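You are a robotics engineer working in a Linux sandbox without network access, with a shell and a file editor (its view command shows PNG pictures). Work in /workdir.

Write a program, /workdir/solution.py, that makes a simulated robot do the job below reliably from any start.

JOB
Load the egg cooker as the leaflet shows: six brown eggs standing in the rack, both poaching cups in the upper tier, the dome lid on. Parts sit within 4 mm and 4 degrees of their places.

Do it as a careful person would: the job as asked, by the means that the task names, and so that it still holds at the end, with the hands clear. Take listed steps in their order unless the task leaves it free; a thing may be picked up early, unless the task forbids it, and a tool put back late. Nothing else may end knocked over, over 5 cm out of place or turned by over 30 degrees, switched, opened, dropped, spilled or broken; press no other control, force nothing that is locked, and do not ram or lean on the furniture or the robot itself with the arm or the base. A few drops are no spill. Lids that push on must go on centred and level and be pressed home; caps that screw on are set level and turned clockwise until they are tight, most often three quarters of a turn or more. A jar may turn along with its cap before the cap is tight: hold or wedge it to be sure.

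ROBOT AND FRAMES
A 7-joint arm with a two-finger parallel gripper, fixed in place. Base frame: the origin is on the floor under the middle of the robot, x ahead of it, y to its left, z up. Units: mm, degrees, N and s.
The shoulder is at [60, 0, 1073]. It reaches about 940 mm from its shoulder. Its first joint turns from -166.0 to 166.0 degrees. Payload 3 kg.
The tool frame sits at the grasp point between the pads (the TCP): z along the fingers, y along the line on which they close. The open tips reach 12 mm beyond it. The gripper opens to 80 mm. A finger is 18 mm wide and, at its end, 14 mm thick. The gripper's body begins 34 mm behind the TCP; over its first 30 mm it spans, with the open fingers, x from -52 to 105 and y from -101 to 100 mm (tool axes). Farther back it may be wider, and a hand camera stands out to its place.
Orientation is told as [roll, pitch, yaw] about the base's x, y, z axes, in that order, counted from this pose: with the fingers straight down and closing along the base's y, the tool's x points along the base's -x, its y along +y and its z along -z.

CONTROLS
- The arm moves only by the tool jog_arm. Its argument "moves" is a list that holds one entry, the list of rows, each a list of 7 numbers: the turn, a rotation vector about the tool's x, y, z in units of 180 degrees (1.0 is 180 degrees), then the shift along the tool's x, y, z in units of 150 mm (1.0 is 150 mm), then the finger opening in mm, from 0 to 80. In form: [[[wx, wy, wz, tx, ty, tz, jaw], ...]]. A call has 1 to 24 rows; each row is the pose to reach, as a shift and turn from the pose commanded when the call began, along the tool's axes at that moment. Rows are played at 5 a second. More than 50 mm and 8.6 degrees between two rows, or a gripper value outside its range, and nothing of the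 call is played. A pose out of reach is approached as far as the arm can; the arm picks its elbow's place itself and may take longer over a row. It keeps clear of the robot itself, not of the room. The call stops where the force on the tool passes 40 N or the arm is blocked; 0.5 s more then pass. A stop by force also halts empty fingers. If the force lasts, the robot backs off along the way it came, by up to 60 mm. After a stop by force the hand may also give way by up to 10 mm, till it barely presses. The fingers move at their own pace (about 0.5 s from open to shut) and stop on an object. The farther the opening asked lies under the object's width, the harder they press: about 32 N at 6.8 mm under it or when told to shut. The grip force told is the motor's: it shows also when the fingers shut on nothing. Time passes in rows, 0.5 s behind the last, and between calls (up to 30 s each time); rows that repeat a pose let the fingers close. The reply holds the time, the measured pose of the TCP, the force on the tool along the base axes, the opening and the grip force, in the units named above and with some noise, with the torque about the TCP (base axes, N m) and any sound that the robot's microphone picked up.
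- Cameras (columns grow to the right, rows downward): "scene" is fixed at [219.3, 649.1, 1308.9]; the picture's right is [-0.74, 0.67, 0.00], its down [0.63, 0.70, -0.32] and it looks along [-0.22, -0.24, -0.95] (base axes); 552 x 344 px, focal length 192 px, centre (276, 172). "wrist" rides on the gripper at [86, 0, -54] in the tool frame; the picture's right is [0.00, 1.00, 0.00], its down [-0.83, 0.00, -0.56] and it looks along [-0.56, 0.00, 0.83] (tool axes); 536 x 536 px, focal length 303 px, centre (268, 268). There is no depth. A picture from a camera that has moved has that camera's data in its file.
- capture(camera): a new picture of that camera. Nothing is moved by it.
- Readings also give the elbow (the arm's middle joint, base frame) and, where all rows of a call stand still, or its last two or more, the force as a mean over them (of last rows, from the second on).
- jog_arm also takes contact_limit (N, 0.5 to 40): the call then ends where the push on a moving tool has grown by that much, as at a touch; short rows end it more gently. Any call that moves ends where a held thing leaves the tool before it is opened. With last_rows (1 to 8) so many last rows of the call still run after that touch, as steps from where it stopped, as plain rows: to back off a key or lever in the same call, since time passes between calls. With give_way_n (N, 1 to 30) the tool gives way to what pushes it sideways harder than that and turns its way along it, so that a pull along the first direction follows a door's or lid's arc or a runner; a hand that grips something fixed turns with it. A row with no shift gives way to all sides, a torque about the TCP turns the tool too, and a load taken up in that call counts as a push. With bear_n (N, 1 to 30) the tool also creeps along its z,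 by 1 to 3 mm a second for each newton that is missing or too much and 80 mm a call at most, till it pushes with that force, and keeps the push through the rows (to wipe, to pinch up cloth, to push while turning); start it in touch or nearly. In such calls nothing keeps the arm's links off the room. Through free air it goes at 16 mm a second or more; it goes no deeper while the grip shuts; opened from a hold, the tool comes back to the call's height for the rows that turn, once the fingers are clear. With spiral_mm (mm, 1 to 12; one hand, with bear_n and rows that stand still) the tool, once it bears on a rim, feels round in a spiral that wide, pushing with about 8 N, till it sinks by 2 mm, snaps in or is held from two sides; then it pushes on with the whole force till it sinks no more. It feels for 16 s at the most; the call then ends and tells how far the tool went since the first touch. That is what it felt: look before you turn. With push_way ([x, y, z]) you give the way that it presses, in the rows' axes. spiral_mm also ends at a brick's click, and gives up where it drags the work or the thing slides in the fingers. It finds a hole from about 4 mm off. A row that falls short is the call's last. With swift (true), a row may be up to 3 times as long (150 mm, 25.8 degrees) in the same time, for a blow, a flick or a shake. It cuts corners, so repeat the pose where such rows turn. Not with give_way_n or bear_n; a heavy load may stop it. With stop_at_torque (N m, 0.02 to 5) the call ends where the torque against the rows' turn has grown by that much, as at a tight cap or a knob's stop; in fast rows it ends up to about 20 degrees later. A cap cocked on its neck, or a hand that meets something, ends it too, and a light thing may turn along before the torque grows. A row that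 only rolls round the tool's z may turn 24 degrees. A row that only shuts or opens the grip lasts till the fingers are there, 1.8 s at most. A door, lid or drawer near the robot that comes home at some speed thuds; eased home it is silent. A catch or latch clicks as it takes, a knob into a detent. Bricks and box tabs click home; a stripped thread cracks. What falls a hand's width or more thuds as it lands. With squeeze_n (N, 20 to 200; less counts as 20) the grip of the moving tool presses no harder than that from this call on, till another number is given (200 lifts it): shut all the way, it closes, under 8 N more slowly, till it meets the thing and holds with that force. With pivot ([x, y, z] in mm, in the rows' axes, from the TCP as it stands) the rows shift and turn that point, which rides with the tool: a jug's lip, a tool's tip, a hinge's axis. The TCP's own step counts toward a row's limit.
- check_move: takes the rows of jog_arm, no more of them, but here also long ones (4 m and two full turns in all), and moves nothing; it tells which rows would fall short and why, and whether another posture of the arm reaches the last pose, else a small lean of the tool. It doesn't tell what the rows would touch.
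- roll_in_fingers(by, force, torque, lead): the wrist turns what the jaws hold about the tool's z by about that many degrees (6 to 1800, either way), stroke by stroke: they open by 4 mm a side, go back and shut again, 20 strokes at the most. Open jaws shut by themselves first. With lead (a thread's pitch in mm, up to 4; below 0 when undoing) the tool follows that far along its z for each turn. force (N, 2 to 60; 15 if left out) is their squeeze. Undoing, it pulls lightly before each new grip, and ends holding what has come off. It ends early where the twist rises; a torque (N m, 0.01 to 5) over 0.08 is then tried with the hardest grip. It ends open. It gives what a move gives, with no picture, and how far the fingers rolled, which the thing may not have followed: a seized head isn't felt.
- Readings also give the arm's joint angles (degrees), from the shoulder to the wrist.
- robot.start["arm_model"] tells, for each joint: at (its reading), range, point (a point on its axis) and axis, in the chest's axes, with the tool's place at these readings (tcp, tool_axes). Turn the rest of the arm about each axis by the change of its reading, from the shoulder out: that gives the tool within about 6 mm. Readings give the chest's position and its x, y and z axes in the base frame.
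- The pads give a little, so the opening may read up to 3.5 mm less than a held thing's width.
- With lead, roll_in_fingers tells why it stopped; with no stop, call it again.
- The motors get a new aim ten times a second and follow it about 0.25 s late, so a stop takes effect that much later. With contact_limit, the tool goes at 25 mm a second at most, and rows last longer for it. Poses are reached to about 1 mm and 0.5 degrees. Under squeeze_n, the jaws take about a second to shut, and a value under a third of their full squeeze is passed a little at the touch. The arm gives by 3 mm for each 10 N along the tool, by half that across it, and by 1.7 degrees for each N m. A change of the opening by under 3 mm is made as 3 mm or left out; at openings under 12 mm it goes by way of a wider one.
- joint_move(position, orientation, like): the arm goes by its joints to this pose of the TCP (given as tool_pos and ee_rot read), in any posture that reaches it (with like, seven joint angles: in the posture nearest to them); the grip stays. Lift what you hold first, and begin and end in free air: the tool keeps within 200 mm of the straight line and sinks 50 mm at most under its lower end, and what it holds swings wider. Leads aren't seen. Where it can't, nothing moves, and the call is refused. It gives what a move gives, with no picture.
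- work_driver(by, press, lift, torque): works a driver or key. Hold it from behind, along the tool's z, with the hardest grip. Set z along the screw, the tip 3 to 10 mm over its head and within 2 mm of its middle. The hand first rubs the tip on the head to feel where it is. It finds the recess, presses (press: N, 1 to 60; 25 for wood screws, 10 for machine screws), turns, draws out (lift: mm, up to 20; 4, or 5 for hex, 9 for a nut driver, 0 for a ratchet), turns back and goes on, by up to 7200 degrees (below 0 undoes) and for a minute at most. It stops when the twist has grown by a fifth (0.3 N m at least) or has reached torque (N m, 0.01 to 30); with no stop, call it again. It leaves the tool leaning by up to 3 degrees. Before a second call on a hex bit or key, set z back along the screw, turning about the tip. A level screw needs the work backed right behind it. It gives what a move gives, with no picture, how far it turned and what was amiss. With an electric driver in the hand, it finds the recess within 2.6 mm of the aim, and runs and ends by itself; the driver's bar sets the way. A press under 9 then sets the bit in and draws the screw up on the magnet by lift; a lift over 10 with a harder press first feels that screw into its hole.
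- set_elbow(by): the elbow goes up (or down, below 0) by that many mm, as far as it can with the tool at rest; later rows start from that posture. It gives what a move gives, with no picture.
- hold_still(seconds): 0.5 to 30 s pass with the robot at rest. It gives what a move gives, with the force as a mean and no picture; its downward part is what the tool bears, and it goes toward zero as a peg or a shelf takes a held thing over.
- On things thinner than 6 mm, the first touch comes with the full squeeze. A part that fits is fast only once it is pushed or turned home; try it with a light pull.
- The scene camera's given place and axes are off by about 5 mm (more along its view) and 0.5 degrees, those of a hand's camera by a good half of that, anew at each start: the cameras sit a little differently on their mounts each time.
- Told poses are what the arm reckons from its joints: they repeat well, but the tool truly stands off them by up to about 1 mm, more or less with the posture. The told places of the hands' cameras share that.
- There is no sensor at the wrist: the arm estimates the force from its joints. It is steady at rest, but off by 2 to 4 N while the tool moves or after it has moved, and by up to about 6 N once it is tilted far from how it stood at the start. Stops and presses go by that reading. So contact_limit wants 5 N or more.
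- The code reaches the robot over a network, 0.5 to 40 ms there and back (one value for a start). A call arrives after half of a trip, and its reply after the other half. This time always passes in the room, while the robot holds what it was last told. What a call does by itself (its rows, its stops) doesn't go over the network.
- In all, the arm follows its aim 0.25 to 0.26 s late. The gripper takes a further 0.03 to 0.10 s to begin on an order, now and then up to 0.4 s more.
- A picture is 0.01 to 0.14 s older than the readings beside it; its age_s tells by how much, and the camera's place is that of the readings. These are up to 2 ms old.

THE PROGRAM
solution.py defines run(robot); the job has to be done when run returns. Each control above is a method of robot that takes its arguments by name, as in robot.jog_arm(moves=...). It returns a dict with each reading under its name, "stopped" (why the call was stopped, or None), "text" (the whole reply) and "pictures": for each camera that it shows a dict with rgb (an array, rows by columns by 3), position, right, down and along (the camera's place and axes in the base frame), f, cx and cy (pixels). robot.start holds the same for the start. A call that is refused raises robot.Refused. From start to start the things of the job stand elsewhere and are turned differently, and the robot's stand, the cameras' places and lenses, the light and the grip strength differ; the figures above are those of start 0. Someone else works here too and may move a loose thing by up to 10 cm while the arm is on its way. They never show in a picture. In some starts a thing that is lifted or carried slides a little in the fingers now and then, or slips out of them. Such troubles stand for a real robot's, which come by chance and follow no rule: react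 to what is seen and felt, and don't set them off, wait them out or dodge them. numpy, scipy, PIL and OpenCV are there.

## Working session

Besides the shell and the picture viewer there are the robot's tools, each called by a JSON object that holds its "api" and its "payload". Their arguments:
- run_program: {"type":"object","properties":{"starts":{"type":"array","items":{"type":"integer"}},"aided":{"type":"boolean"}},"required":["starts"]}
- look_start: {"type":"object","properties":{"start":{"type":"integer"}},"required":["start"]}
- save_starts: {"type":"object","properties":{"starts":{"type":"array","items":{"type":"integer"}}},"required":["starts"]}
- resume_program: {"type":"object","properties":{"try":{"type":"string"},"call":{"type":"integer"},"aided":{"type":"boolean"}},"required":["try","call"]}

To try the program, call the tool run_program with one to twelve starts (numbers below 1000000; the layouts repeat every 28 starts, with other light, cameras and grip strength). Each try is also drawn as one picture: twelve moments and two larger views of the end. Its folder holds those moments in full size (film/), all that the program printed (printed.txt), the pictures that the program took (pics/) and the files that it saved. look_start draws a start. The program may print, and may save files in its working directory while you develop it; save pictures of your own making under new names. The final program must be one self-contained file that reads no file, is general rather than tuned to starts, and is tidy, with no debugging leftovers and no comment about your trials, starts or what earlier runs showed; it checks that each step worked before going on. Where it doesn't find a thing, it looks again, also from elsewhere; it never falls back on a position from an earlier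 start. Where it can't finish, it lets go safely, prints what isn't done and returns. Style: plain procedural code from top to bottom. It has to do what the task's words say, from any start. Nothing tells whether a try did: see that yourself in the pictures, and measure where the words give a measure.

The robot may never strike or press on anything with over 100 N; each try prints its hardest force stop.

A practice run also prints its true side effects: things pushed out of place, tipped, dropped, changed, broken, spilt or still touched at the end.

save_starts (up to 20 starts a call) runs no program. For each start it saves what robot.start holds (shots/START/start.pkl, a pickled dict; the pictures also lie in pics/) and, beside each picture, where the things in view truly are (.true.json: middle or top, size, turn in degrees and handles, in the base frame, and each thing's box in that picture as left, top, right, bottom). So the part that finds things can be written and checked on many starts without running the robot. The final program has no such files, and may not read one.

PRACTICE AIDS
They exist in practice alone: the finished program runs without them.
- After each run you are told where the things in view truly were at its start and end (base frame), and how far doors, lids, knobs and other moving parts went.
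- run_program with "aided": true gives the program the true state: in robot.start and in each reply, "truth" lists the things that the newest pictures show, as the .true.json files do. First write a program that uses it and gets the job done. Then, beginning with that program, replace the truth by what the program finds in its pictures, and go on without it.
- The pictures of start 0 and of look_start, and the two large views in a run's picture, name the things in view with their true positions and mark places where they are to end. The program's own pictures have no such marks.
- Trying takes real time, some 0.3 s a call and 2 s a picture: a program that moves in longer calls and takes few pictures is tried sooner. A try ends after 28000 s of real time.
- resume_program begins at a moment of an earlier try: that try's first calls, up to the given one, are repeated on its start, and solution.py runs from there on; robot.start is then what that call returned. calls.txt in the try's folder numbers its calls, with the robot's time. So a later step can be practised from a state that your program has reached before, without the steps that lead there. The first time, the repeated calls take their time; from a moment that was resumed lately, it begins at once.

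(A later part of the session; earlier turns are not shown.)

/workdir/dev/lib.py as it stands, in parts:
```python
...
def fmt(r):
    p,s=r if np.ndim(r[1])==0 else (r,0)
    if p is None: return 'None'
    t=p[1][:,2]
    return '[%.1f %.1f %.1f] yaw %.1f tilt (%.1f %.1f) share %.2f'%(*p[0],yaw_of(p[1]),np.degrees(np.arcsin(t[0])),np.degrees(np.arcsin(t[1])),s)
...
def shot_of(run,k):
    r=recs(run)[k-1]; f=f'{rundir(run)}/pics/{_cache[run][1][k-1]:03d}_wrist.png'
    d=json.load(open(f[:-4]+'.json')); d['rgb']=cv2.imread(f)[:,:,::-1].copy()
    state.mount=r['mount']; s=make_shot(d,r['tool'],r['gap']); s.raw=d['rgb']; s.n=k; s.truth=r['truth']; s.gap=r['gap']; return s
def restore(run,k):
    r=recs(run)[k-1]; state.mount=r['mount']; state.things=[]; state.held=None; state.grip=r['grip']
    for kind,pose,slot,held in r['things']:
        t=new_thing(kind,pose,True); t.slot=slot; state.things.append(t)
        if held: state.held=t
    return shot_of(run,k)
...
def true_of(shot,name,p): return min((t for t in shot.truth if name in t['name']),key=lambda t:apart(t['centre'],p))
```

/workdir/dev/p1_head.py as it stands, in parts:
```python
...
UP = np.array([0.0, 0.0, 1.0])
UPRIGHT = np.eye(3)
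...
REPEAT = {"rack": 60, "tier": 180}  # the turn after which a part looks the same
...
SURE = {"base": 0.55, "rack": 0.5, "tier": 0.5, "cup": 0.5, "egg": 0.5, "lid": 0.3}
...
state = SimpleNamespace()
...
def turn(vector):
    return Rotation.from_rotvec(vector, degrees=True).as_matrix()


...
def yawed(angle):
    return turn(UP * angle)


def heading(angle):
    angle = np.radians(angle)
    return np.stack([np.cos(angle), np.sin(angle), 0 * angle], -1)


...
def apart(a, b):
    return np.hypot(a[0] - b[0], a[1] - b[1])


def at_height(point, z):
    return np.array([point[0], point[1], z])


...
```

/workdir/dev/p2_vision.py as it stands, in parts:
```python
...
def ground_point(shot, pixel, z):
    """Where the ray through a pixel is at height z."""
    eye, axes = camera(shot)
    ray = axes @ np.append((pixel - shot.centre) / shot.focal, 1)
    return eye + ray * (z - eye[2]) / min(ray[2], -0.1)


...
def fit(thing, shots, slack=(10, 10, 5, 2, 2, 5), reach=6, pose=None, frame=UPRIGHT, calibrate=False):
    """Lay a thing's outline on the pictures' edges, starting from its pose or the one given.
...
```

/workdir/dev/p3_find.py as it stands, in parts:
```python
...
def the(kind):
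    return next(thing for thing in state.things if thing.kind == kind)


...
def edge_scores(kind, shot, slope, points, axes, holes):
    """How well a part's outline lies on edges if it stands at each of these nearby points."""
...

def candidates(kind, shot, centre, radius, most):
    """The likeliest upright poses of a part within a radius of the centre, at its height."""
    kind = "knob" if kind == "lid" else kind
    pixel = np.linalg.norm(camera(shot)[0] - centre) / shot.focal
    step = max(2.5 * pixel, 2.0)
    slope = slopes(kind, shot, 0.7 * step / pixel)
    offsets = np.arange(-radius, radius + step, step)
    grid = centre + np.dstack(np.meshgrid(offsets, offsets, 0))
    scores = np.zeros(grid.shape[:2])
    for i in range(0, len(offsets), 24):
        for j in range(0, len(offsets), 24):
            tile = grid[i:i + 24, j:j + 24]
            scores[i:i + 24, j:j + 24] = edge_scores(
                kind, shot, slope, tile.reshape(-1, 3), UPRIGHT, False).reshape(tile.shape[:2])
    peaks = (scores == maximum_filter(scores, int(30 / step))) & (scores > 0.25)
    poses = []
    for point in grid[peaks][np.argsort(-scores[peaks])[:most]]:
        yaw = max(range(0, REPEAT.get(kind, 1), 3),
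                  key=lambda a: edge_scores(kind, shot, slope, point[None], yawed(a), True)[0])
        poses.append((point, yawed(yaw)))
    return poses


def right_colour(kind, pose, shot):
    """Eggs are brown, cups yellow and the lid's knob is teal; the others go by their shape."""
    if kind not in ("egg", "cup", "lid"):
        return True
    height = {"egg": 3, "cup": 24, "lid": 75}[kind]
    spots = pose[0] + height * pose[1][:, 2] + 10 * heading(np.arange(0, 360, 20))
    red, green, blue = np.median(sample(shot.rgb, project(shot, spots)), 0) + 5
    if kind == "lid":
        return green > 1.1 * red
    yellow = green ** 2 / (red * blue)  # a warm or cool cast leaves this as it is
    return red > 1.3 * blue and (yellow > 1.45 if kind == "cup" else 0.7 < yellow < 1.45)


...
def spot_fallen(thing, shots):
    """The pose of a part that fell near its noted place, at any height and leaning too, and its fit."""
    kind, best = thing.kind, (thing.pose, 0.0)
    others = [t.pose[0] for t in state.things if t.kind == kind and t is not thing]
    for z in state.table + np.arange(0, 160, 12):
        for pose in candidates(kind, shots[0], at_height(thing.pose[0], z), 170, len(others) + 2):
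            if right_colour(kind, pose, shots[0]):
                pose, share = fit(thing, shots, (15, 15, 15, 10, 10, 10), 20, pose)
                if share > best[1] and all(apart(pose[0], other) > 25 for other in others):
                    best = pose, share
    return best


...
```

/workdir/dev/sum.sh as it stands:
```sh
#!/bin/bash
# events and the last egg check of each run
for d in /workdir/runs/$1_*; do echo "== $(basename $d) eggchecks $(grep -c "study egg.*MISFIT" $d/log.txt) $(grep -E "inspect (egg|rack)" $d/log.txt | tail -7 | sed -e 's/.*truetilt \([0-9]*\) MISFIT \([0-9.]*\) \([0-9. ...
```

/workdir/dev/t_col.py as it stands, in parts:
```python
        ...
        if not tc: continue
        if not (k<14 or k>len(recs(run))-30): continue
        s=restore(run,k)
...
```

```bash
cd /workdir; export OMP_NUM_THREADS=1 OPENBLAS_NUM_THREADS=1; sed -i "s/        if not (k<14/        if run=='019_start27' and k>80: continue\n        if not (k<14/; s/v\[:8\]/v[:14]/" dev/t_col.py; python dev/t_col.py; dev/sum.sh 019 | cut -c1-220
```

```text
10 339 ['1.21 3.36 46 018_start11 94', '1.22 3.12 46 018_start20 94', '1.24 3.79 46 018_start12 93', '1.27 3.44 46 018_start21 95', '1.36 2.18 89 019_start31 75', '1.37 2.20 89 019_start31 75', '1.37 3.53 65 018_start21 91', '1.41 3.02 70 018_start12 8', '1.44 3.49 46 018_start25 91', '1.44 2.28 81 019_start31 89', '1.45 2.27 81 019_start31 80', '1.45 2.27 80 019_start31 89', '1.45 2.23 83 019_start30 146', '1.46 2.22 83 019_start30 136'] min r/b 2.18
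18 339 ['1.27 3.15 46 018_start11 94', '1.29 4.14 46 018_start12 93', '1.31 3.15 55 019_start30 154', '1.33 3.05 55 019_start30 133', '1.34 3.11 55 019_start30 153', '1.36 3.39 55 019_start30 155', '1.38 3.19 55 019_start30 134', '1.39 3.66 46 018_start21 95', '1.39 3.35 55 019_start30 132', '1.45 3.08 55 019_start30 152', '1.46 3.48 55 019_start30 143', '1.49 3.21 43 018_start12 100', '1.49 2.63 42 018_start17 98', '1.49 3.47 46 018_start25 91'] min r/b 2.63
22 339 ['1.19 3.24 46 018_start21 95', '1.27 3.13 55 019_start30 133', '1.39 3.23 55 019_start30 152', '1.41 3.19 53 019_start31 74', '1.42 3.21 55 019_start30 132', '1.46 3.24 55 019_start30 134', '1.46 3.57 55 019_start30 153', '1.47 3.45 55 019_start30 135', '1.48 3.24 55 019_start30 154', '1.55 3.76 47 018_start22 100', '1.56 3.71 55 019_start30 155', '1.60 3.55 55 019_start30 144', '1.63 4.05 65 018_start21 91', '1.65 3.53 55 019_start30 142'] min r/b 2.71
25 339 ['1.35 3.12 47 018_start22 100', '1.35 3.28 46 018_start21 95', '1.59 3.34 53 019_start31 74', '1.75 3.09 55 019_start29 31', '1.80 3.00 57 019_start29 31', '1.82 3.83 53 018_start21 12', '1.82 3.41 53 019_start31 73', '1.84 3.12 57 019_start29 22', '1.86 3.05 76 019_start31 95', '1.87 3.25 55 019_start29 22', '1.87 4.00 72 018_start18 8', '1.88 4.20 70 018_start12 8', '1.88 3.11 89 019_start31 75', '1.90 3.13 76 019_start31 86'] min r/b 3.00
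== 019_start27 eggchecks 0  The egg cooker is loaded.
  81.0 #12 GAP rack 11.5 -> 23.5 from [281. 847. 821.] to [385.7, 610.3, 844.3] taken [282. 847. 781.]
  81.0 #12 DROP rack row 15 [385.7, 610.3, 844.3]
  84.1 #12 SLIPPED in put [385.7, 610.3, 844.3] 0.0
  96.8 #15 HUNT rack True [379.1 623.2 789.8] yaw 15.6 tilt(4.7 -8.4) ERR (0.2 -0.5 -0.1) yaw -0.4 truetilt 10 share 0.59 [([381.0, 620.0, 815.0], 10)]
 173.3 #23 GAP tier 11.8 -> 23.8 from [476. 388. 881.] to [418.0, 438.0, 959.2] taken [476. 388. 841.]
 173.3 #23 SOUND ['heard: thud']
 173.3 #23 DROP tier row 8 [418.0, 438.0, 959.2]
 175.2 #23 SLIPPED in put [418.0, 438.0, 959.2] 0.0
 187.8 #26 HUNT tier True [479.6 385.1 747.9] yaw 151.7 tilt(-0.1 -0.1) ERR (0.6 -0.0 0.4) yaw -0.3 truetilt 0 share 0.99 [([479.0, 385.0, 801.0], 0)]
 230.3 #29 GAP tier 11.8 -> 23.8 from [271. 562. 945.] to [386.2, 610.7, 944.3] taken [479. 385. 841.]
 230.3 #29 DROP tier row 27 [386.2, 610.7, 944.3]
 233.2 #29 SLIPPED in put [386.2, 610.7, 944.3] 0.0
 246.4 #32 HUNT tier True [386.3 611.8 792.1] yaw 134.8 tilt(-0.0 -0.3) ERR (0.3 -0.5 0.6) yaw -0.2 truetilt 0 share 0.84 [([386.0, 612.0, 845.0], 0)]
 347.5 #42 GAP cup 56.6 -> 68.6 from [356. 643. 911.] to [356.5, 643.0, 881.3] taken [639. 320. 778.]
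 347.5 #42 DROP cup row 35 [356.5, 643.0, 881.3]
 350.0 #42 SLIPPED in lower [356.5, 643.0, 881.3] 0.0
 350.0 #42 SLIPPED in put [356.5, 643.0, 881.3] 0.0
 366.1 #45 HUNT cup True [355.8 645.6 842.8] yaw 0.0 tilt(2.2 -6.5) ERR (0.4 0.9 -2.8) yaw - truetilt 0 share 0.85 [([564.0, 253.0, 762.0], 0), ([356.0, 643.0, 860.0], 0)]
 397.9 #49 GAP cup 57.4 -> 69.4 from [356. 644. 910.] to [356.7, 643.7, 880.2] taken [357. 644. 875.]
 397.9 #49 DROP cup row 23 [356.7, 643.7, 880.2]
 400.2 #49 SLIPPED in lower [356.7, 643.7, 880.2] 0.0
 400.2 #49 SLIPPED in put [356.7, 643.7, 880.2] 0.0
 416.2 #52 HUNT cup True [356.6 644.7 843.4] yaw 0.0 tilt(0.7 -3.6) ERR (0.8 0.8 -2.1) yaw - truetilt 0 share 0.76 [([564.0, 253.0, 762.0], 0), ([356.0, 643.0, 860.0], 0)]
 423.7 #53 study cup 0 None [356.6 644.7 843.4] yaw 0.0 tilt(0.7 -3.6) ERR (0.8 0.8 -2.1) yaw - truetilt 0 share 0.88 
 440.3 #56 HUNT cup True [356.9 643.2 844.7] yaw 0.0 tilt(0.1 1.3) ERR (0.9 0.5 -0.8) yaw - truetilt 0 share 0.78 [([564.0, 253.0, 762.0], 0), ([356.0, 643.0, 860.0], 0)]
 469.5 #60 GAP cup 57.4 -> 69.2 from [356. 644. 880.] to [356.7, 644.1, 873.6] taken [356. 643. 876.]
 469.5 #60 DROP cup row 31 [356.7, 644.1, 873.6]
 472.0 #60 SLIPPED in lower [356.7, 644.1, 873.6] 0.0
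 472.0 #60 SLIPPED in put [356.7, 644.1, 873.6] 0.0
 488.6 #63 HUNT cup True [356.3 646.5 842.9] yaw 0.0 tilt(1.2 -5.1) ERR (0.6 0.2 -2.7) yaw - truetilt 0 share 0.82 [([564.0, 253.0, 762.0], 0), ([356.0, 645.0, 860.0], 0)]
 636.0 #85 GAP lid 30.8 -> 42.8 from [387. 612. 987.] to [387.0, 612.9, 955.5] taken [631. 527. 824.]
 636.0 #85 DROP lid row 38 [387.0, 612.9, 955.5]
 638.1 #85 SLIPPED in lower [387.0, 612.9, 955.5] 0.0
 638.1 #85 SLIPPED in put [387.0, 612.9, 955.5] 0.0
 650.5 #88 HUNT lid True [383.6 610.4 862.3] yaw 0.0 tilt(0.2 -0.2) ERR (0.7 -0.7 0.3) yaw - truetilt 0 share 0.58 [([383.0, 611.0, 903.0], 0)]
 682.2 #92 GAP lid 30.8 -> 42.8 from [385. 611. 986.] to [384.5, 610.4, 946.6] taken [384. 611. 937.]
 682.2 #92 DROP lid row 30 [384.5, 610.4, 946.6]
 684.5 #92 SLIPPED in lower [384.5, 610.4, 946.6] 0.0
 684.5 #92 SLIPPED in put [384.5, 610.4, 946.6] 0.0
 696.8 #95 HUNT lid True [384.7 610.2 862.6] yaw 0.0 tilt(0.5 -0.3) ERR (1.1 -1.0 0.6) yaw - truetilt 0 share 0.55 [([384.0, 611.0, 903.0], 0)]
== 019_start28 eggchecks 0  Stopped: the arm can't reach there with the tier. Not done: tier, cup, lid.
  87.4 #14 GAP rack 11.5 -> 23.4 from [404. 612. 817.] to [404.2, 612.3, 815.7] taken [275. 854. 781.]
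  87.4 #14 DROP rack row 38 [404.2, 612.3, 815.7]
  89.1 #14 SLIPPED in put [404.2, 612.3, 815.7] 0.0
 101.9 #17 HUNT rack True [404.9 612.9 784.2] yaw 15.4 tilt(-0.1 0.0) ERR (0.9 -0.1 0.7) yaw 0.4 truetilt 0 share 0.57 [([404.0, 613.0, 809.0], 0)]
 141.1 #21 GAP rack 11.2 -> 23.0 from [404. 613. 822.] to [404.5, 612.7, 809.8] taken [404. 613. 817.]
 141.1 #21 DROP rack row 25 [404.5, 612.7, 809.8]
 143.8 #21 SLIPPED in lower [404.5, 612.7, 809.8] 0.0
 143.8 #21 SLIPPED in put [404.5, 612.7, 809.8] 0.0
 157.1 #24 HUNT rack True [405.1 613.4 783.9] yaw 15.7 tilt(0.0 0.2) ERR (1.1 -0.5 0.4) yaw -0.3 truetilt 0 share 0.56 [([404.0, 614.0, 809.0], 0)]
 238.7 #32 GAP tier 11.5 -> 23.8 from [497. 385. 881.] to [318.2, 538.6, 959.6] taken [497. 385. 841.]
 238.7 #32 DROP tier row 12 [318.2, 538.6, 959.6]
 241.5 #32 SLIPPED in put [318.2, 538.6, 959.6] 0.0
 254.9 #35 HUNT tier True [383.2 474.4 778.1] yaw 149.2 tilt(-3.2 -20.0) ERR (0.1 0.1 0.3) yaw -0.8 truetilt 20 share 0.84 [([380.0, 456.0, 828.0], 20)]
 307.2 #37 PUTBACK
== 019_start29 eggchecks 0  Stopped: no rack was found. Not done: rack, tier, cup, lid.
  85.5 #13 GAP rack 11.2 -> 23.2 from [361. 582. 845.] to [361.6, 581.8, 845.2] taken [284. 850. 782.]
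  85.5 #13 DROP rack row 23 [361.6, 581.8, 845.2]
  87.5 #13 SLIPPED in put [361.6, 581.8, 845.2] 0.0
 100.2 #16 HUNT rack False [361.6 581.8 749.0] yaw 0.0 tilt(0.0 0.0) ERR (0.6 -0.2 -34.5) yaw -18.0 truetilt 0 share 0.49 [([361.0, 582.0, 809.0], 0)]
== 019_start30 eggchecks 0  Stopped: the cup could not be seated. Not done: cup, lid.
  91.2 #16 GAP rack 11.2 -> 23.2 from [409. 613. 845.] to [408.6, 613.3, 831.2] taken [274. 834. 781.]
  91.2 #16 DROP rack row 24 [408.6, 613.3, 831.2]
  92.5 #16 SLIPPED in lower [408.6, 613.3, 831.2] 0.0
  92.5 #16 SLIPPED in put [408.6, 613.3, 831.2] 0.0
 105.3 #19 HUNT rack True [408.5 613.0 783.7] yaw 21.3 tilt(-0.0 0.1) ERR (0.5 0.1 0.2) yaw 0.3 truetilt 0 share 0.57 [([408.0, 613.0, 809.0], 0)]
 182.2 #27 GAP tier 11.5 -> 23.5 from [510. 366. 881.] to [429.4, 438.9, 959.2] taken [510. 366. 841.]
 182.2 #27 SOUND ['heard: thud']
 182.2 #27 DROP tier row 9 [429.4, 438.9, 959.2]
 184.6 #27 SLIPPED in put [429.4, 438.9, 959.2] 0.0
 189.3 #28 MOVED? upper tier [457.0, 415.0, 801.0] -26.0 0 73
 196.9 #30 HUNT tier True [457.5 415.2 747.9] yaw 153.8 tilt(-0.1 -0.0) ERR (0.4 0.2 0.4) yaw -0.2 truetilt 0 share 0.98 [([457.0, 415.0, 801.0], 0)]
 243.3 #34 GAP tier 11.5 -> 23.5 from [409. 613. 944.] to [408.0, 613.3, 889.7] taken [457. 416. 840.]
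 243.3 #34 DROP tier row 40 [408.0, 613.3, 889.7]
 246.6 #34 SLIPPED in lower [408.0, 613.3, 889.7] 0.0
 246.6 #34 SLIPPED in put [408.0, 613.3, 889.7] 0.0
 259.6 #37 HUNT tier True [408.5 613.1 792.0] yaw 141.8 tilt(0.0 -0.1) ERR (0.5 0.0 0.5) yaw -0.2 truetilt 0 share 0.83 [([408.0, 613.0, 845.0], 0)]
 342.2 #45 GAP cup 57.4 -> 69.4 from [679. 313. 818.] to [678.5, 312.8, 924.8] taken [679. 313. 779.]
 342.2 #45 DROP cup row 6 [678.5, 312.8, 924.8]
 343.5 #45 SLIPPED in put [678.5, 312.8, 924.8] 0.0
 360.3 #48 HUNT cup True [679.1 311.9 748.7] yaw -0.0 tilt(0.3 1.6) ERR (0.2 -0.7 1.2) yaw - truetilt 0 share 0.93 [([612.0, 239.0, 762.0], 0), ([679.0, 313.0, 762.0], 0)]
 392.1 #51 GAP cup 57.4 -> 69.2 from [374. 641. 977.] to [373.4, 640.7, 911.3] taken [679. 313. 779.]
 392.1 #51 DROP cup row 28 [373.4, 640.7, 911.3]
 394.4 #51 SLIPPED in put [373.4, 640.7, 911.3] 0.0
 409.8 #54 HUNT cup True [373.3 643.0 843.0] yaw 0.0 tilt(1.1 -4.4) ERR (-0.4 0.8 -2.5) yaw - truetilt 0 share 0.79 [([612.0, 239.0, 762.0], 0), ([374.0, 641.0, 860.0], 0)]
 432.8 #56 GAP cup 57.1 -> 69.2 from [373. 641. 916.] to [373.6, 640.3, 976.4] taken [374. 641. 876.]
 432.8 #56 SOUND ['heard: thud']
 432.8 #56 DROP cup row 9 [373.6, 640.3, 976.4]
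 434.8 #56 SLIPPED in put [373.6, 640.3, 976.4] 0.0
 450.0 #59 HUNT cup False [373.6 640.3 846.1] yaw 0.0 tilt(0.0 0.0) ERR (0.6 -0.7 0.6) yaw - truetilt 0 share 0.07 [([612.0, 239.0, 762.0], 0), ([373.0, 641.0, 860.0], 0)]
 558.1 #75 PUTBACK
 575.5 #78 REFOUND [412.2 613.0 739.8] yaw -38.4 tilt(0.0 0.0) ERR (4.3 0.0 -0.2) yaw -0.4 truetilt 0
 627.4 #85 PUTBACK
 645.1 #88 REFOUND [413.5 614.1 739.8] yaw -38.3 tilt(0.0 0.0) ERR (5.5 1.1 -0.2) yaw -0.3 truetilt 0
 699.0 #95 PUTBACK
 716.5 #98 REFOUND [414.0 614.2 739.8] yaw -38.3 tilt(0.0 0.0) ERR (6.0 1.2 -0.2) yaw -0.3 truetilt 0
 775.9 #105 PUTBACK
 793.4 #108 REFOUND [414.3 614.2 739.8] yaw -38.3 tilt(0.0 0.0) ERR (6.3 1.2 -0.2) yaw -0.3 truetilt 0
 849.1 #115 PUTBACK
 866.5 #118 REFOUND [414.6 614.2 739.8] yaw -38.2 tilt(0.0 0.0) ERR (6.6 1.2 -0.2) yaw -0.2 truetilt 0
 920.5 #125 PUTBACK
 938.0 #128 REFOUND [417.7 617.0 739.8] yaw -38.0 tilt(0.0 0.0) ERR (9.7 4.0 -0.2) yaw -0.0 truetilt 0
 991.3 #135 PUTBACK
1008.5 #138 REFOUND [420.8 616.6 739.8] yaw -38.0 tilt(0.0 0.0) ERR (12.9 3.6 -0.2) yaw 0.0 truetilt 0
1066.4 #145 PUTBACK
1083.4 #148 REFOUND [424.2 616.7 739.8] yaw -37.8 tilt(0.0 0.0) ERR (16.2 3.7 -0.2) yaw 0.2 truetilt 0
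1135.2 #155 PUTBACK
1152.3 #158 REFOUND [424.8 617.2 739.8] yaw -37.6 tilt(0.0 0.0) ERR (16.9 4.2 -0.2) yaw 0.4 truetilt 0
== 019_start31 eggchecks 0  Stopped: no cup was found. Not done: cup, lid.
  84.6 #13 GAP rack 11.4 -> 23.4 from [379. 590. 845.] to [379.1, 590.6, 844.8] taken [299. 854. 780.]
  84.6 #13 DROP rack row 21 [379.1, 590.6, 844.8]
  86.5 #13 SLIPPED in put [379.1, 590.6, 844.8] 0.0
  99.1 #16 HUNT rack True [378.9 590.1 783.7] yaw 16.0 tilt(-0.0 0.0) ERR (-0.1 -0.9 0.2) yaw -0.0 truetilt 0 share 0.53 [([379.0, 591.0, 809.0], 0)]
 138.1 #20 GAP rack 11.4 -> 23.4 from [379. 590. 845.] to [379.6, 590.4, 829.9] taken [379. 590. 816.]
 138.1 #20 DROP rack row 13 [379.6, 590.4, 829.9]
 139.4 #20 SLIPPED in lower [379.6, 590.4, 829.9] 0.0
 139.4 #20 SLIPPED in put [379.6, 590.4, 829.9] 0.0
 152.3 #23 HUNT rack True [378.6 590.1 783.4] yaw 15.7 tilt(0.0 -0.1) ERR (0.6 -0.9 -0.1) yaw -0.3 truetilt 0 share 0.53 [([378.0, 591.0, 809.0], 0)]
 241.9 #32 GAP tier 11.7 -> 23.7 from [258. 559. 944.] to [379.8, 590.9, 944.0] taken [509. 356. 840.]
 241.9 #32 DROP tier row 27 [379.8, 590.9, 944.0]
 244.4 #32 SLIPPED in put [379.8, 590.9, 944.0] 0.0
 258.0 #35 HUNT tier True [373.2 587.2 794.7] yaw 135.8 tilt(3.2 1.6) ERR (0.2 -0.4 0.1) yaw -0.2 truetilt 4 share 0.78 [([376.0, 589.0, 848.0], 4)]
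 303.8 #39 GAP tier 11.7 -> 23.7 from [379. 590. 945.] to [378.6, 590.7, 889.1] taken [379. 590. 887.]
 303.8 #39 DROP tier row 36 [378.6, 590.7, 889.1]
 306.9 #39 SLIPPED in lower [378.6, 590.7, 889.1] 0.0
 306.9 #39 SLIPPED in put [378.6, 590.7, 889.1] 0.0
 319.4 #42 HUNT tier True [378.3 590.4 791.9] yaw 135.3 tilt(0.0 -0.3) ERR (0.3 -0.8 0.4) yaw 0.3 truetilt 0 share 0.84 [([378.0, 591.0, 845.0], 0)]
 411.2 #52 STOP stopped in row 6: the force on the tool passed its limit at 40 N (the readings are from after the stop); the c [347.1, 621.4, 873.4] 69.3 [0.5, -0.6, 0.5]
 411.2 #52 GAP cup 57.3 -> 69.3 from [348. 621. 880.] to [347.1, 621.4, 873.4] taken [680. 314. 778.]
 411.2 #52 DROP cup row 40 [347.1, 621.4, 873.4]
 412.7 #52 SLIPPED in lower [347.1, 621.4, 873.4] 0.0
 412.7 #52 SLIPPED in put [347.1, 621.4, 873.4] 0.0
 428.9 #55 HUNT cup False [347.1 621.4 747.7] yaw 0.0 tilt(0.0 0.0) ERR (0.1 -0.6 -97.8) yaw - truetilt 0 share 0.14 [([618.0, 237.0, 762.0], 0), ([347.0, 622.0, 860.0], 0)]
 503.9 #66 GAP cup 57.3 -> 69.3 from [618. 236. 818.] to [414.2, 525.5, 970.1] taken [618. 236. 778.]
 503.9 #66 SOUND ['heard: thud']
 503.9 #66 DROP cup row 17 [414.2, 525.5, 970.1]
 507.6 #66 SLIPPED in put [414.2, 525.5, 970.1] 0.0
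 516.2 #67 MOVED? poaching cup [473.0, 446.0, 762.0] -7.0 0 238
 523.9 #69 HUNT cup True [472.3 447.1 744.8] yaw -0.0 tilt(4.0 -4.2) ERR (0.3 -0.0 -2.8) yaw - truetilt 0 share 0.86 [([473.0, 446.0, 762.0], 0), ([347.0, 622.0, 860.0], 0)]
 562.1 #74 GAP cup 56.6 -> 68.6 from [347. 621. 911.] to [346.7, 620.8, 911.0] taken [473. 445. 778.]
 562.1 #74 DROP cup row 34 [346.7, 620.8, 911.0]
 563.6 #74 SLIPPED in lower [346.7, 620.8, 911.0] 0.0
 563.6 #74 SLIPPED in put [346.7, 620.8, 911.0] 0.0
 579.8 #77 HUNT cup False [346.7 620.8 747.3] yaw 0.0 tilt(0.0 0.0) ERR (-0.3 -1.2 -98.2) yaw - truetilt 0 share 0.09 [([347.0, 621.0, 873.0], 0), ([347.0, 622.0, 860.0], 0)]
== 019_start32 eggchecks 0  Stopped: no tier was found. Not done: tier, cup, lid.
  80.0 #12 GAP rack 11.4 -> 23.4 from [278. 856. 822.] to [386.2, 612.0, 845.7] taken [278. 856. 783.]
  80.0 #12 DROP rack row 18 [386.2, 612.0, 845.7]
  84.0 #12 SLIPPED in put [386.2, 612.0, 845.7] 0.0
  96.6 #15 HUNT rack True [386.6 611.9 785.0] yaw 15.3 tilt(0.1 0.0) ERR (0.7 -0.1 1.5) yaw 0.3 truetilt 0 share 0.52 [([386.0, 612.0, 809.0], 0)]
 176.6 #23 GAP tier 11.7 -> 23.7 from [491. 391. 882.] to [268.3, 570.0, 945.3] taken [492. 391. 842.]
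 176.6 #23 DROP tier row 16 [268.3, 570.0, 945.3]
 180.3 #23 SLIPPED in put [268.3, 570.0, 945.3] 0.0
 194.0 #26 HUNT tier False [268.3 570.0 749.1] yaw 0.0 tilt(0.0 0.0) ERR (-4.7 10.0 -25.4) yaw 50.0 truetilt 28 share 0.27 [([273.0, 560.0, 828.0], 28)]
```

```bash
cd /workdir; for d in runs/018_*; do echo $d; awk '/study tier/{f=1} /study cup/{f=0} /study lid/{f=1} f' $d/log.txt | grep -E "support|lower" | sed -e 's/\[.*ERR/ERR/' | cut -c8-120 | grep -v "^ *$" | awk '{printf "%s | ", $0} END{print ""}' | sed -e 's/truetilt 0//g; s/  */ /g' | cut -c1-900; done | head -16
```

```text
runs/018_start11
#81 lower -0.1 [-0.1 -0.1 -0.1] [-0.1, -0.1, 2.1] spin 180 | #82 support base True ERR (0.9 -0.7 -0.3) yaw -0.1 share 1.00 | #83 support base False ERR (0.9 -0.7 -0.3) yaw -0.1 share 0.00 | #83 lower -0.2 [-0. 0.2 -0.2] [0.8, -0.7, 0.4] spin 141 | #105 lower 0.3 [-0.1 -0.4 0.3] [0.9, 0.3, 0.7] spin 179 | #106 support tier True ERR (0.1 -0.8 0.6) yaw -0.2 share 1.00 | #107 support tier False ERR (0.1 -0.8 0.6) yaw -0.2 share 0.00 | #107 lower 0.8 [0.6 0.6 0.8] [-0.7, -1.6, -0.1] spin 180 | 
runs/018_start12
#80 lower -0.7 [ 0.2 0. -0.7] [1.7, 0.3, -0.1] spin 177 | #81 support base True ERR (-0.2 -0.4 -0.8) yaw 0.4 share 1.00 | #82 support base False ERR (-0.2 -0.4 -0.8) yaw 0.4 share 0.00 | #82 lower 0.2 [0.1 0.7 0.2] [1.8, -1.0, -1.0] spin 157 | #104 lower -0.5 [ 0.5 -0.3 -0.5] [0.8, -0.6, -0.3] spin 181 | #105 support tier True ERR (-0.6 -0.5 0.4) yaw 0.2 share 1.00 | #106 support tier False ERR (-0.6 -0.5 0.4) yaw 0.2 share 0.00 | #107 support tier False ERR (-0.6 -0.5 0.4) yaw 0.2 share 0.00 | #107 lower -1.4 [ 0.6 0.2 -1.4] [0.2, -0.9, -0.5] spin 180 | 
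runs/018_start17
#78 lower -0.0 [-0.6 -0.2 -0. ] [3.9, -1.3, -1.1] spin 179 | #79 support base True ERR (-0.4 0.2 -0.2) yaw -0.3 share 1.00 | #80 support base False ERR (-0.4 0.2 -0.2) yaw -0.3 share 0.00 | #80 lower 0.0 [0.1 0.1 0. ] [3.3, -1.1, -1.2] spin 133 | #102 lower 0.4 [ 0.1 -0.2 0.4] [2.5, -0.5, 0.2] spin 178 | #103 support tier True ERR (-0.8 -0.7 0.7) yaw 0.5 share 1.00 | #104 support tier False ERR (-0.8 -0.7 0.7) yaw 0.5 share 0.00 | #104 lower 1.2 [0.2 0. 1.2] [2.3, 0.0, -0.3] spin 180 | 
runs/018_start18
#81 lower -0.1 [-0.1 -0.1 -0.1] [-0.3, 1.0, 1.8] spin 178 | #82 support base True ERR (-1.1 0.6 0.5) yaw 0.2 share 1.00 | #83 support base False ERR (-1.1 0.6 0.5) yaw 0.2 share 0.00 | #83 lower 0.0 [ 0.6 -0.2 0. ] [-1.8, 2.3, 1.4] spin 144 | #105 lower 0.0 [0.4 0.1 0. ] [0.5, 0.2, 2.1] spin 179 | #106 support tier True ERR (-0.5 -0.1 1.3) yaw 0.1 share 1.00 | #107 support tier False ERR (-0.5 -0.1 1.3) yaw 0.1 share 0.00 | #107 lower 1.2 [0.1 0.6 1.2] [0.6, -0.4, 1.6] spin 181 | 
runs/018_start19
#77 lower 0.1 [ 0.2 -0. 0.1] [4.7, 0.4, 0.9] spin 179 | #78 support base True ERR (1.0 0.2 -0.2) yaw -0.5 share 1.00 | #79 support base False ERR (1.0 0.2 -0.2) yaw -0.5 share 0.00 | #79 lower 0.0 [ 0.1 -0.2 0. ] [4.9, -0.6, -0.2] spin 147 | #101 lower -0.0 [ 0.3 -0.2 -0. ] [3.5, 0.4, 0.2] spin 179 | #102 support tier True ERR (0.5 -0.6 0.4) yaw 0.4 share 1.00 | #103 support tier False ERR (0.5 -0.6 0.4) yaw 0.4 share 0.00 | #103 lower 1.7 [-0.7 0.5 1.7] [3.7, -0.4, 1.3] spin 180 | 
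runs/018_start20
#81 lower -0.1 [ 0.2 0.2 -0.1] [0.4, 2.0, -0.7] spin 180 | #82 support base True ERR (0.9 -0.3 -0.5) yaw -0.1 share 1.00 | #83 support base False ERR (0.9 -0.3 -0.5) yaw -0.1 share 0.00 | #83 lower -0.2 [-0.4 0.6 -0.2] [-0.8, 5.0, -0.1] spin 136 | #105 lower -0.1 [ 0.1 0.4 -0.1] [1.7, 3.3, -1.8] spin 178 | #106 support tier True ERR (-0.7 -0.6 0.3) yaw 0.5 share 1.00 | #107 support tier False ERR (-0.7 -0.6 0.3) yaw 0.5 share 0.00 | #107 lower 1.2 [ 0.7 -0.3 1.2] [2.0, 2.7, -0.1] spin 181 | 
runs/018_start21
#82 lower -0.4 [ 0.3 -0. -0.4] [0.4, 0.3, 0.5] spin 181 | #83 support base True ERR (0.1 -0.2 -0.3) yaw 0.4 share 1.00 | #84 support base False ERR (0.1 -0.2 -0.3) yaw 0.4 share 0.00 | #84 lower 0.4 [ 0.6 -0.2 0.4] [1.1, -1.9, -1.4] spin 139 | #106 lower 0.1 [0.2 0.4 0.1] [1.5, -0.1, 0.3] spin 180 | #107 support tier True ERR (-0.1 -0.6 0.4) yaw -0.7 share 1.00 | #108 support tier False ERR (-0.1 -0.6 0.4) yaw -0.7 share 0.00 | #108 lower 1.1 [0.5 0.2 1.1] [-0.8, 0.7, 2.2] spin 181 | 
runs/018_start22
#82 lower -0.4 [-0.3 -0.2 -0.4] [-3.0, 0.5, -0.9] spin 181 | #83 support base True ERR (0.9 -1.5 -0.1) yaw -0.2 share 1.00 | #84 support base False ERR (0.9 -1.5 -0.1) yaw -0.2 share 0.00 | #84 lower -0.2 [-0.2 0.3 -0.2] [-1.7, -0.2, -0.6] spin 131 | #114 lower 0.0 [0.3 0.2 0. ] [-2.6, -0.7, -0.2] spin 180 | #115 support tier True ERR (0.5 -1.9 0.7) yaw -0.4 share 1.00 | #116 support tier False ERR (0.5 -1.9 0.7) yaw -0.4 share 0.00 | #116 lower 1.2 [0.2 0.1 1.2] [-0.7, 0.8, -0.2] spin 180 | 
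```

```bash
cd /workdir; cat runs/01[678]_*/log.txt | awk '/  grip /{k=$4} /study/{k=""} /lower/{if(k!="") print k, $4}' | sort -k1,1 -k2,2g | awk '{a[$1]=a[$1]" "$2} END{for(k in a){n=split(a[k],v," "); print k, n, v[1], v[2], v[3], "...", v[int(n/2)], "...", v[n-2], v[n-1], v[n]}}'; grep -n "" runs/019_start32/log.txt | tail -8 | cut -c1-200;  grep -n "" runs/019_start28/log.txt | tail -8 | cut -c1-200
```

```text
tier 22 -0.3 -0.2 -0.2 ... 0.1 ... 0.4 0.5 0.7
lid 23 -1.4 -1.3 -1.1 ... 1.2 ... 16.9 20.3 24.0
egg 135 -1.6 -1.2 -1.1 ... -0.5 ... 1.4 1.4 1.4
cup 43 -0.3 -0.2 -0.2 ... 0.4 ... 1.1 1.3 1.4
rack 22 -0.2 -0.2 -0.1 ... 0.1 ... 0.3 0.4 0.9
18: 173.0 #23   lower -0.1 [ 0.   0.1 -0.1] [-0.4, 1.8, -0.8] spin 178
19: 176.6 #23 GAP tier 11.7 -> 23.7 from [491. 391. 882.] to [268.3, 570.0, 945.3] taken [492. 391. 842.]
20: 176.6 #23 DROP tier row 16 [268.3, 570.0, 945.3]
21: 180.3 #23 SLIPPED in put [268.3, 570.0, 945.3] 0.0
22: 194.0 #26 HUNT tier False [268.3 570.0 749.1] yaw 0.0 tilt(0.0 0.0) ERR (-4.7 10.0 -25.4) yaw 50.0 truetilt 28 share 0.27 [([273.0, 560.0, 828.0], 28)]
23: 268.8 #35 survey ['tier'] []
24: 322.9 #44 survey ['tier'] []
25: 326.4 #44 end cpu 91
34: 238.7 #32 DROP tier row 12 [318.2, 538.6, 959.6]
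35: 241.5 #32 SLIPPED in put [318.2, 538.6, 959.6] 0.0
36: 254.9 #35 HUNT tier True [383.2 474.4 778.1] yaw 149.2 tilt(-3.2 -20.0) ERR (0.1 0.1 0.3) yaw -0.8 truetilt 20 share 0.84 [([380.0, 456.0, 828.0], 20)]
37: 286.3 #37 study tier 0 (275, 34) [382.7 474.2 777.9] yaw 149.1 tilt(-2.9 -19.9) ERR (-0.1 -0.1 0.1) yaw -0.9 truetilt 20 share 0.80 
38: 291.5 #37   lower -0.3 [ 0.5  0.4 -0.3] [0.0, -1.6, 0.3] spin 39
39: 304.0 #37   lower 0.0 [0.2 0.6 0. ] [-0.2, -2.4, 1.1] spin 39
40: 307.2 #37 PUTBACK
41: 309.3 #37 end cpu 83
```

```bash
cd /workdir; export OMP_NUM_THREADS=1 OPENBLAS_NUM_THREADS=1; cp -r dev dev_bak_019 2>/dev/null; python - <<'E'
import re
p='/workdir/dev/p3_find.py'; s=open(p).read()
s=s.replace('''def candidates(kind, shot, centre, radius, most):
    """The likeliest upright poses of a part within a radius of the centre, at its height."""''','''def candidates(kind, shot, centre, radius, most, lean=UPRIGHT):
    """The likeliest poses of a part within a radius of the centre, at its height."""''')
s=s.replace("tile.reshape(-1, 3), UPRIGHT, False)","tile.reshape(-1, 3), lean, False)")
s=s.replace('''        yaw = max(range(0, REPEAT.get(kind, 1), 3),
                  key=lambda a: edge_scores(kind, shot, slope, point[None], yawed(a), True)[0])
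        poses.append((point, yawed(yaw)))''','''        turns = [lean @ yawed(yaw) for yaw in range(0, REPEAT.get(kind, 1), 3)]
        poses.append((point, max(turns, key=lambda a: edge_scores(kind, shot, slope, point[None], a, True)[0])))''')
s=s.replace('''    height = {"egg": 3, "cup": 24, "lid": 75}[kind]
    spots = pose[0] + height * pose[1][:, 2] + 10 * heading(np.arange(0, 360, 20))''','''    radius, height = {"egg": (10, 3), "cup": (24, 26), "lid": (10, 75)}[kind]
    spots = pose[0] + (height * UP + radius * heading(np.arange(0, 360, 20))) @ pose[1].T''')
s=s.replace('''    for z in state.table + np.arange(0, 160, 12):
        for pose in candidates(kind, shots[0], at_height(thing.pose[0], z), 170, len(others) + 2):
            if right_colour(kind, pose, shots[0]):
                pose, share = fit(thing, shots, (15, 15, 15, 10, 10, 10), 20, pose)
                if share > best[1] and all(apart(pose[0], other) > 25 for other in others):
                    best = pose, share
    return best''','''    for tilt in [0 * UP, *(24 * heading(np.arange(0, 360, 60)))]:
        for z in state.table + np.arange(0, 160, 12):
            centre = at_height(thing.pose[0], z)
            for pose in candidates(kind, shots[0], centre, 170, len(others) + 2, turn(tilt)):
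                if right_colour(kind, pose, shots[0]):
                    pose, share = fit(thing, shots, (15, 15, 15, 10, 10, 10), 20, pose)
                    if share > best[1] and all(apart(pose[0], other) > 25 for other in others):
                        best = pose, share
        if best[1] > SURE[kind]:
            break
    return best''')
open(p,'w').write(s)
E
cat > dev/t_hunt.py <<'E'
import sys
exec(open('/workdir/dev/lib.py').read())
for d in sorted(glob.glob('/workdir/runs/%s*'%sys.argv[1])):
    run=os.path.basename(d)
    for l in open(d+'/log.txt'):
        if ' HUNT ' not in l: continue
        k=int(l.split('#')[1].split()[0]); kind=l.split('HUNT ')[1].split()[0]
        if len(sys.argv)>2 and kind not in sys.argv[2:]: continue
        shots=[shot_of(run,k-2),shot_of(run,k-1),restore(run,k)]
        state.table=the('base').pose[0][2]
        mid=ground_point(shots[0],shots[0].centre,state.table+60)
        th=min((t for t in state.things if t.kind==kind and t.slot is None),key=lambda t:apart(t.pose[0],mid))
        t0=time.time(); r=spot_fallen(th,shots)
        mid=r[0][0]+{"rack":25.5,"egg":0,"tier":53.5,"cup":14.5,"lid":41}[kind]*r[0][1][:,2]
        tr=true_of(shots[2],{'egg':'brown'}.get(kind,kind),mid)
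        print(run,k,kind,fmt(r),'err',(mid-tr['centre']).round(1),'tilt',tr['tilt'],'%.0fs'%(time.time()-t0),flush=True)
E
nproc; for s in 27 28 29 30 31 32; do python dev/t_hunt.py 019_start$s > /tmp/h$s.txt 2>&1 & done; wait; cat /tmp/h2[789].txt /tmp/h3[012].txt
```

```text
1
019_start27 15 rack [379.1 623.2 789.8] yaw 15.6 tilt (4.7 -8.4) share 0.59 err [ 0.2 -0.5 -0.1] tilt 10 64s
019_start27 26 tier [479.6 385.1 747.9] yaw 151.7 tilt (-0.1 -0.1) share 0.99 err [ 0.6 -0.   0.4] tilt 0 58s
019_start27 32 tier [386.3 611.8 792.1] yaw 134.8 tilt (-0.0 -0.3) share 0.84 err [ 0.3 -0.5  0.6] tilt 0 60s
019_start27 45 cup [355.8 645.6 842.8] yaw 0.0 tilt (2.2 -6.5) share 0.85 err [ 0.4  0.9 -2.8] tilt 0 13s
019_start27 52 cup [356.3 645.4 842.8] yaw 0.0 tilt (1.3 -5.6) share 0.74 err [ 0.6  1.  -2.8] tilt 0 12s
019_start27 56 cup [356.9 643.2 844.7] yaw 0.0 tilt (0.0 1.3) share 0.78 err [ 0.9  0.5 -0.8] tilt 0 13s
019_start27 63 cup [356.3 646.5 842.9] yaw 0.0 tilt (1.2 -5.1) share 0.82 err [ 0.6  0.2 -2.7] tilt 0 10s
019_start27 88 lid [383.6 610.4 862.3] yaw 0.0 tilt (0.2 -0.2) share 0.58 err [ 0.7 -0.7  0.3] tilt 0 11s
019_start27 95 lid [384.7 610.2 862.6] yaw 0.0 tilt (0.5 -0.3) share 0.55 err [ 1.1 -1.   0.6] tilt 0 11s
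019_start28 17 rack [404.9 612.9 784.2] yaw 15.4 tilt (-0.1 0.0) share 0.57 err [ 0.9 -0.1  0.7] tilt 0 63s
019_start28 24 rack [405.1 613.4 783.9] yaw 15.7 tilt (0.0 0.2) share 0.56 err [ 1.1 -0.5  0.4] tilt 0 58s
019_start28 35 tier [383.2 474.4 778.1] yaw 149.2 tilt (-3.2 -20.0) share 0.84 err [0.1 0.1 0.3] tilt 20 62s
019_start29 16 rack [362.0 582.0 784.2] yaw 18.0 tilt (-0.1 -0.1) share 0.49 err [ 1.  -0.   0.7] tilt 0 309s
019_start30 19 rack [408.5 613.0 783.7] yaw 21.3 tilt (-0.0 0.1) share 0.57 err [0.5 0.1 0.2] tilt 0 63s
019_start30 30 tier [457.5 415.2 747.9] yaw 153.8 tilt (-0.1 -0.0) share 0.98 err [0.4 0.2 0.4] tilt 0 57s
019_start30 37 tier [408.5 613.1 792.0] yaw 141.8 tilt (0.0 -0.1) share 0.83 err [0.5 0.  0.5] tilt 0 58s
019_start30 48 cup [679.1 311.8 748.7] yaw -0.0 tilt (0.4 1.6) share 0.93 err [ 0.2 -0.8  1.2] tilt 0 15s
019_start30 54 cup [373.3 643.0 843.0] yaw 0.0 tilt (1.1 -4.4) share 0.79 err [-0.4  0.8 -2.5] tilt 0 12s
019_start30 59 cup [373.0 640.1 845.3] yaw 0.0 tilt (1.0 2.3) share 0.86 err [ 0.3 -0.3 -0.2] tilt 0 12s
019_start31 16 rack [378.9 590.1 783.7] yaw 16.0 tilt (-0.0 0.0) share 0.53 err [-0.1 -0.9  0.2] tilt 0 65s
019_start31 23 rack [378.6 590.1 783.4] yaw 15.7 tilt (0.0 -0.1) share 0.53 err [ 0.6 -0.9 -0.1] tilt 0 57s
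019_start31 35 tier [373.2 587.2 794.7] yaw 135.8 tilt (3.2 1.6) share 0.78 err [ 0.2 -0.4  0.1] tilt 4 62s
019_start31 42 tier [378.3 590.4 791.9] yaw 135.3 tilt (0.0 -0.3) share 0.84 err [ 0.3 -0.8  0.4] tilt 0 49s
019_start31 55 cup [347.4 621.8 843.2] yaw -0.0 tilt (0.9 -1.0) share 0.89 err [ 0.6 -0.4 -2.3] tilt 0 11s
019_start31 69 cup [472.3 447.1 744.8] yaw -0.0 tilt (4.0 -4.2) share 0.86 err [ 0.3 -0.  -2.8] tilt 0 11s
019_start31 77 cup [349.2 616.9 845.1] yaw -0.0 tilt (-3.4 9.1) share 0.62 err [  1.3  -1.8 -13.6] tilt 0 8s
019_start32 15 rack [386.6 611.9 785.0] yaw 15.3 tilt (0.1 0.0) share 0.52 err [ 0.7 -0.1  1.5] tilt 0 64s
019_start32 26 tier [296.6 570.2 781.1] yaw 132.0 tilt (-24.9 -11.1) share 0.71 err [ 1.1 -0.1  0.5] tilt 28 244s
```

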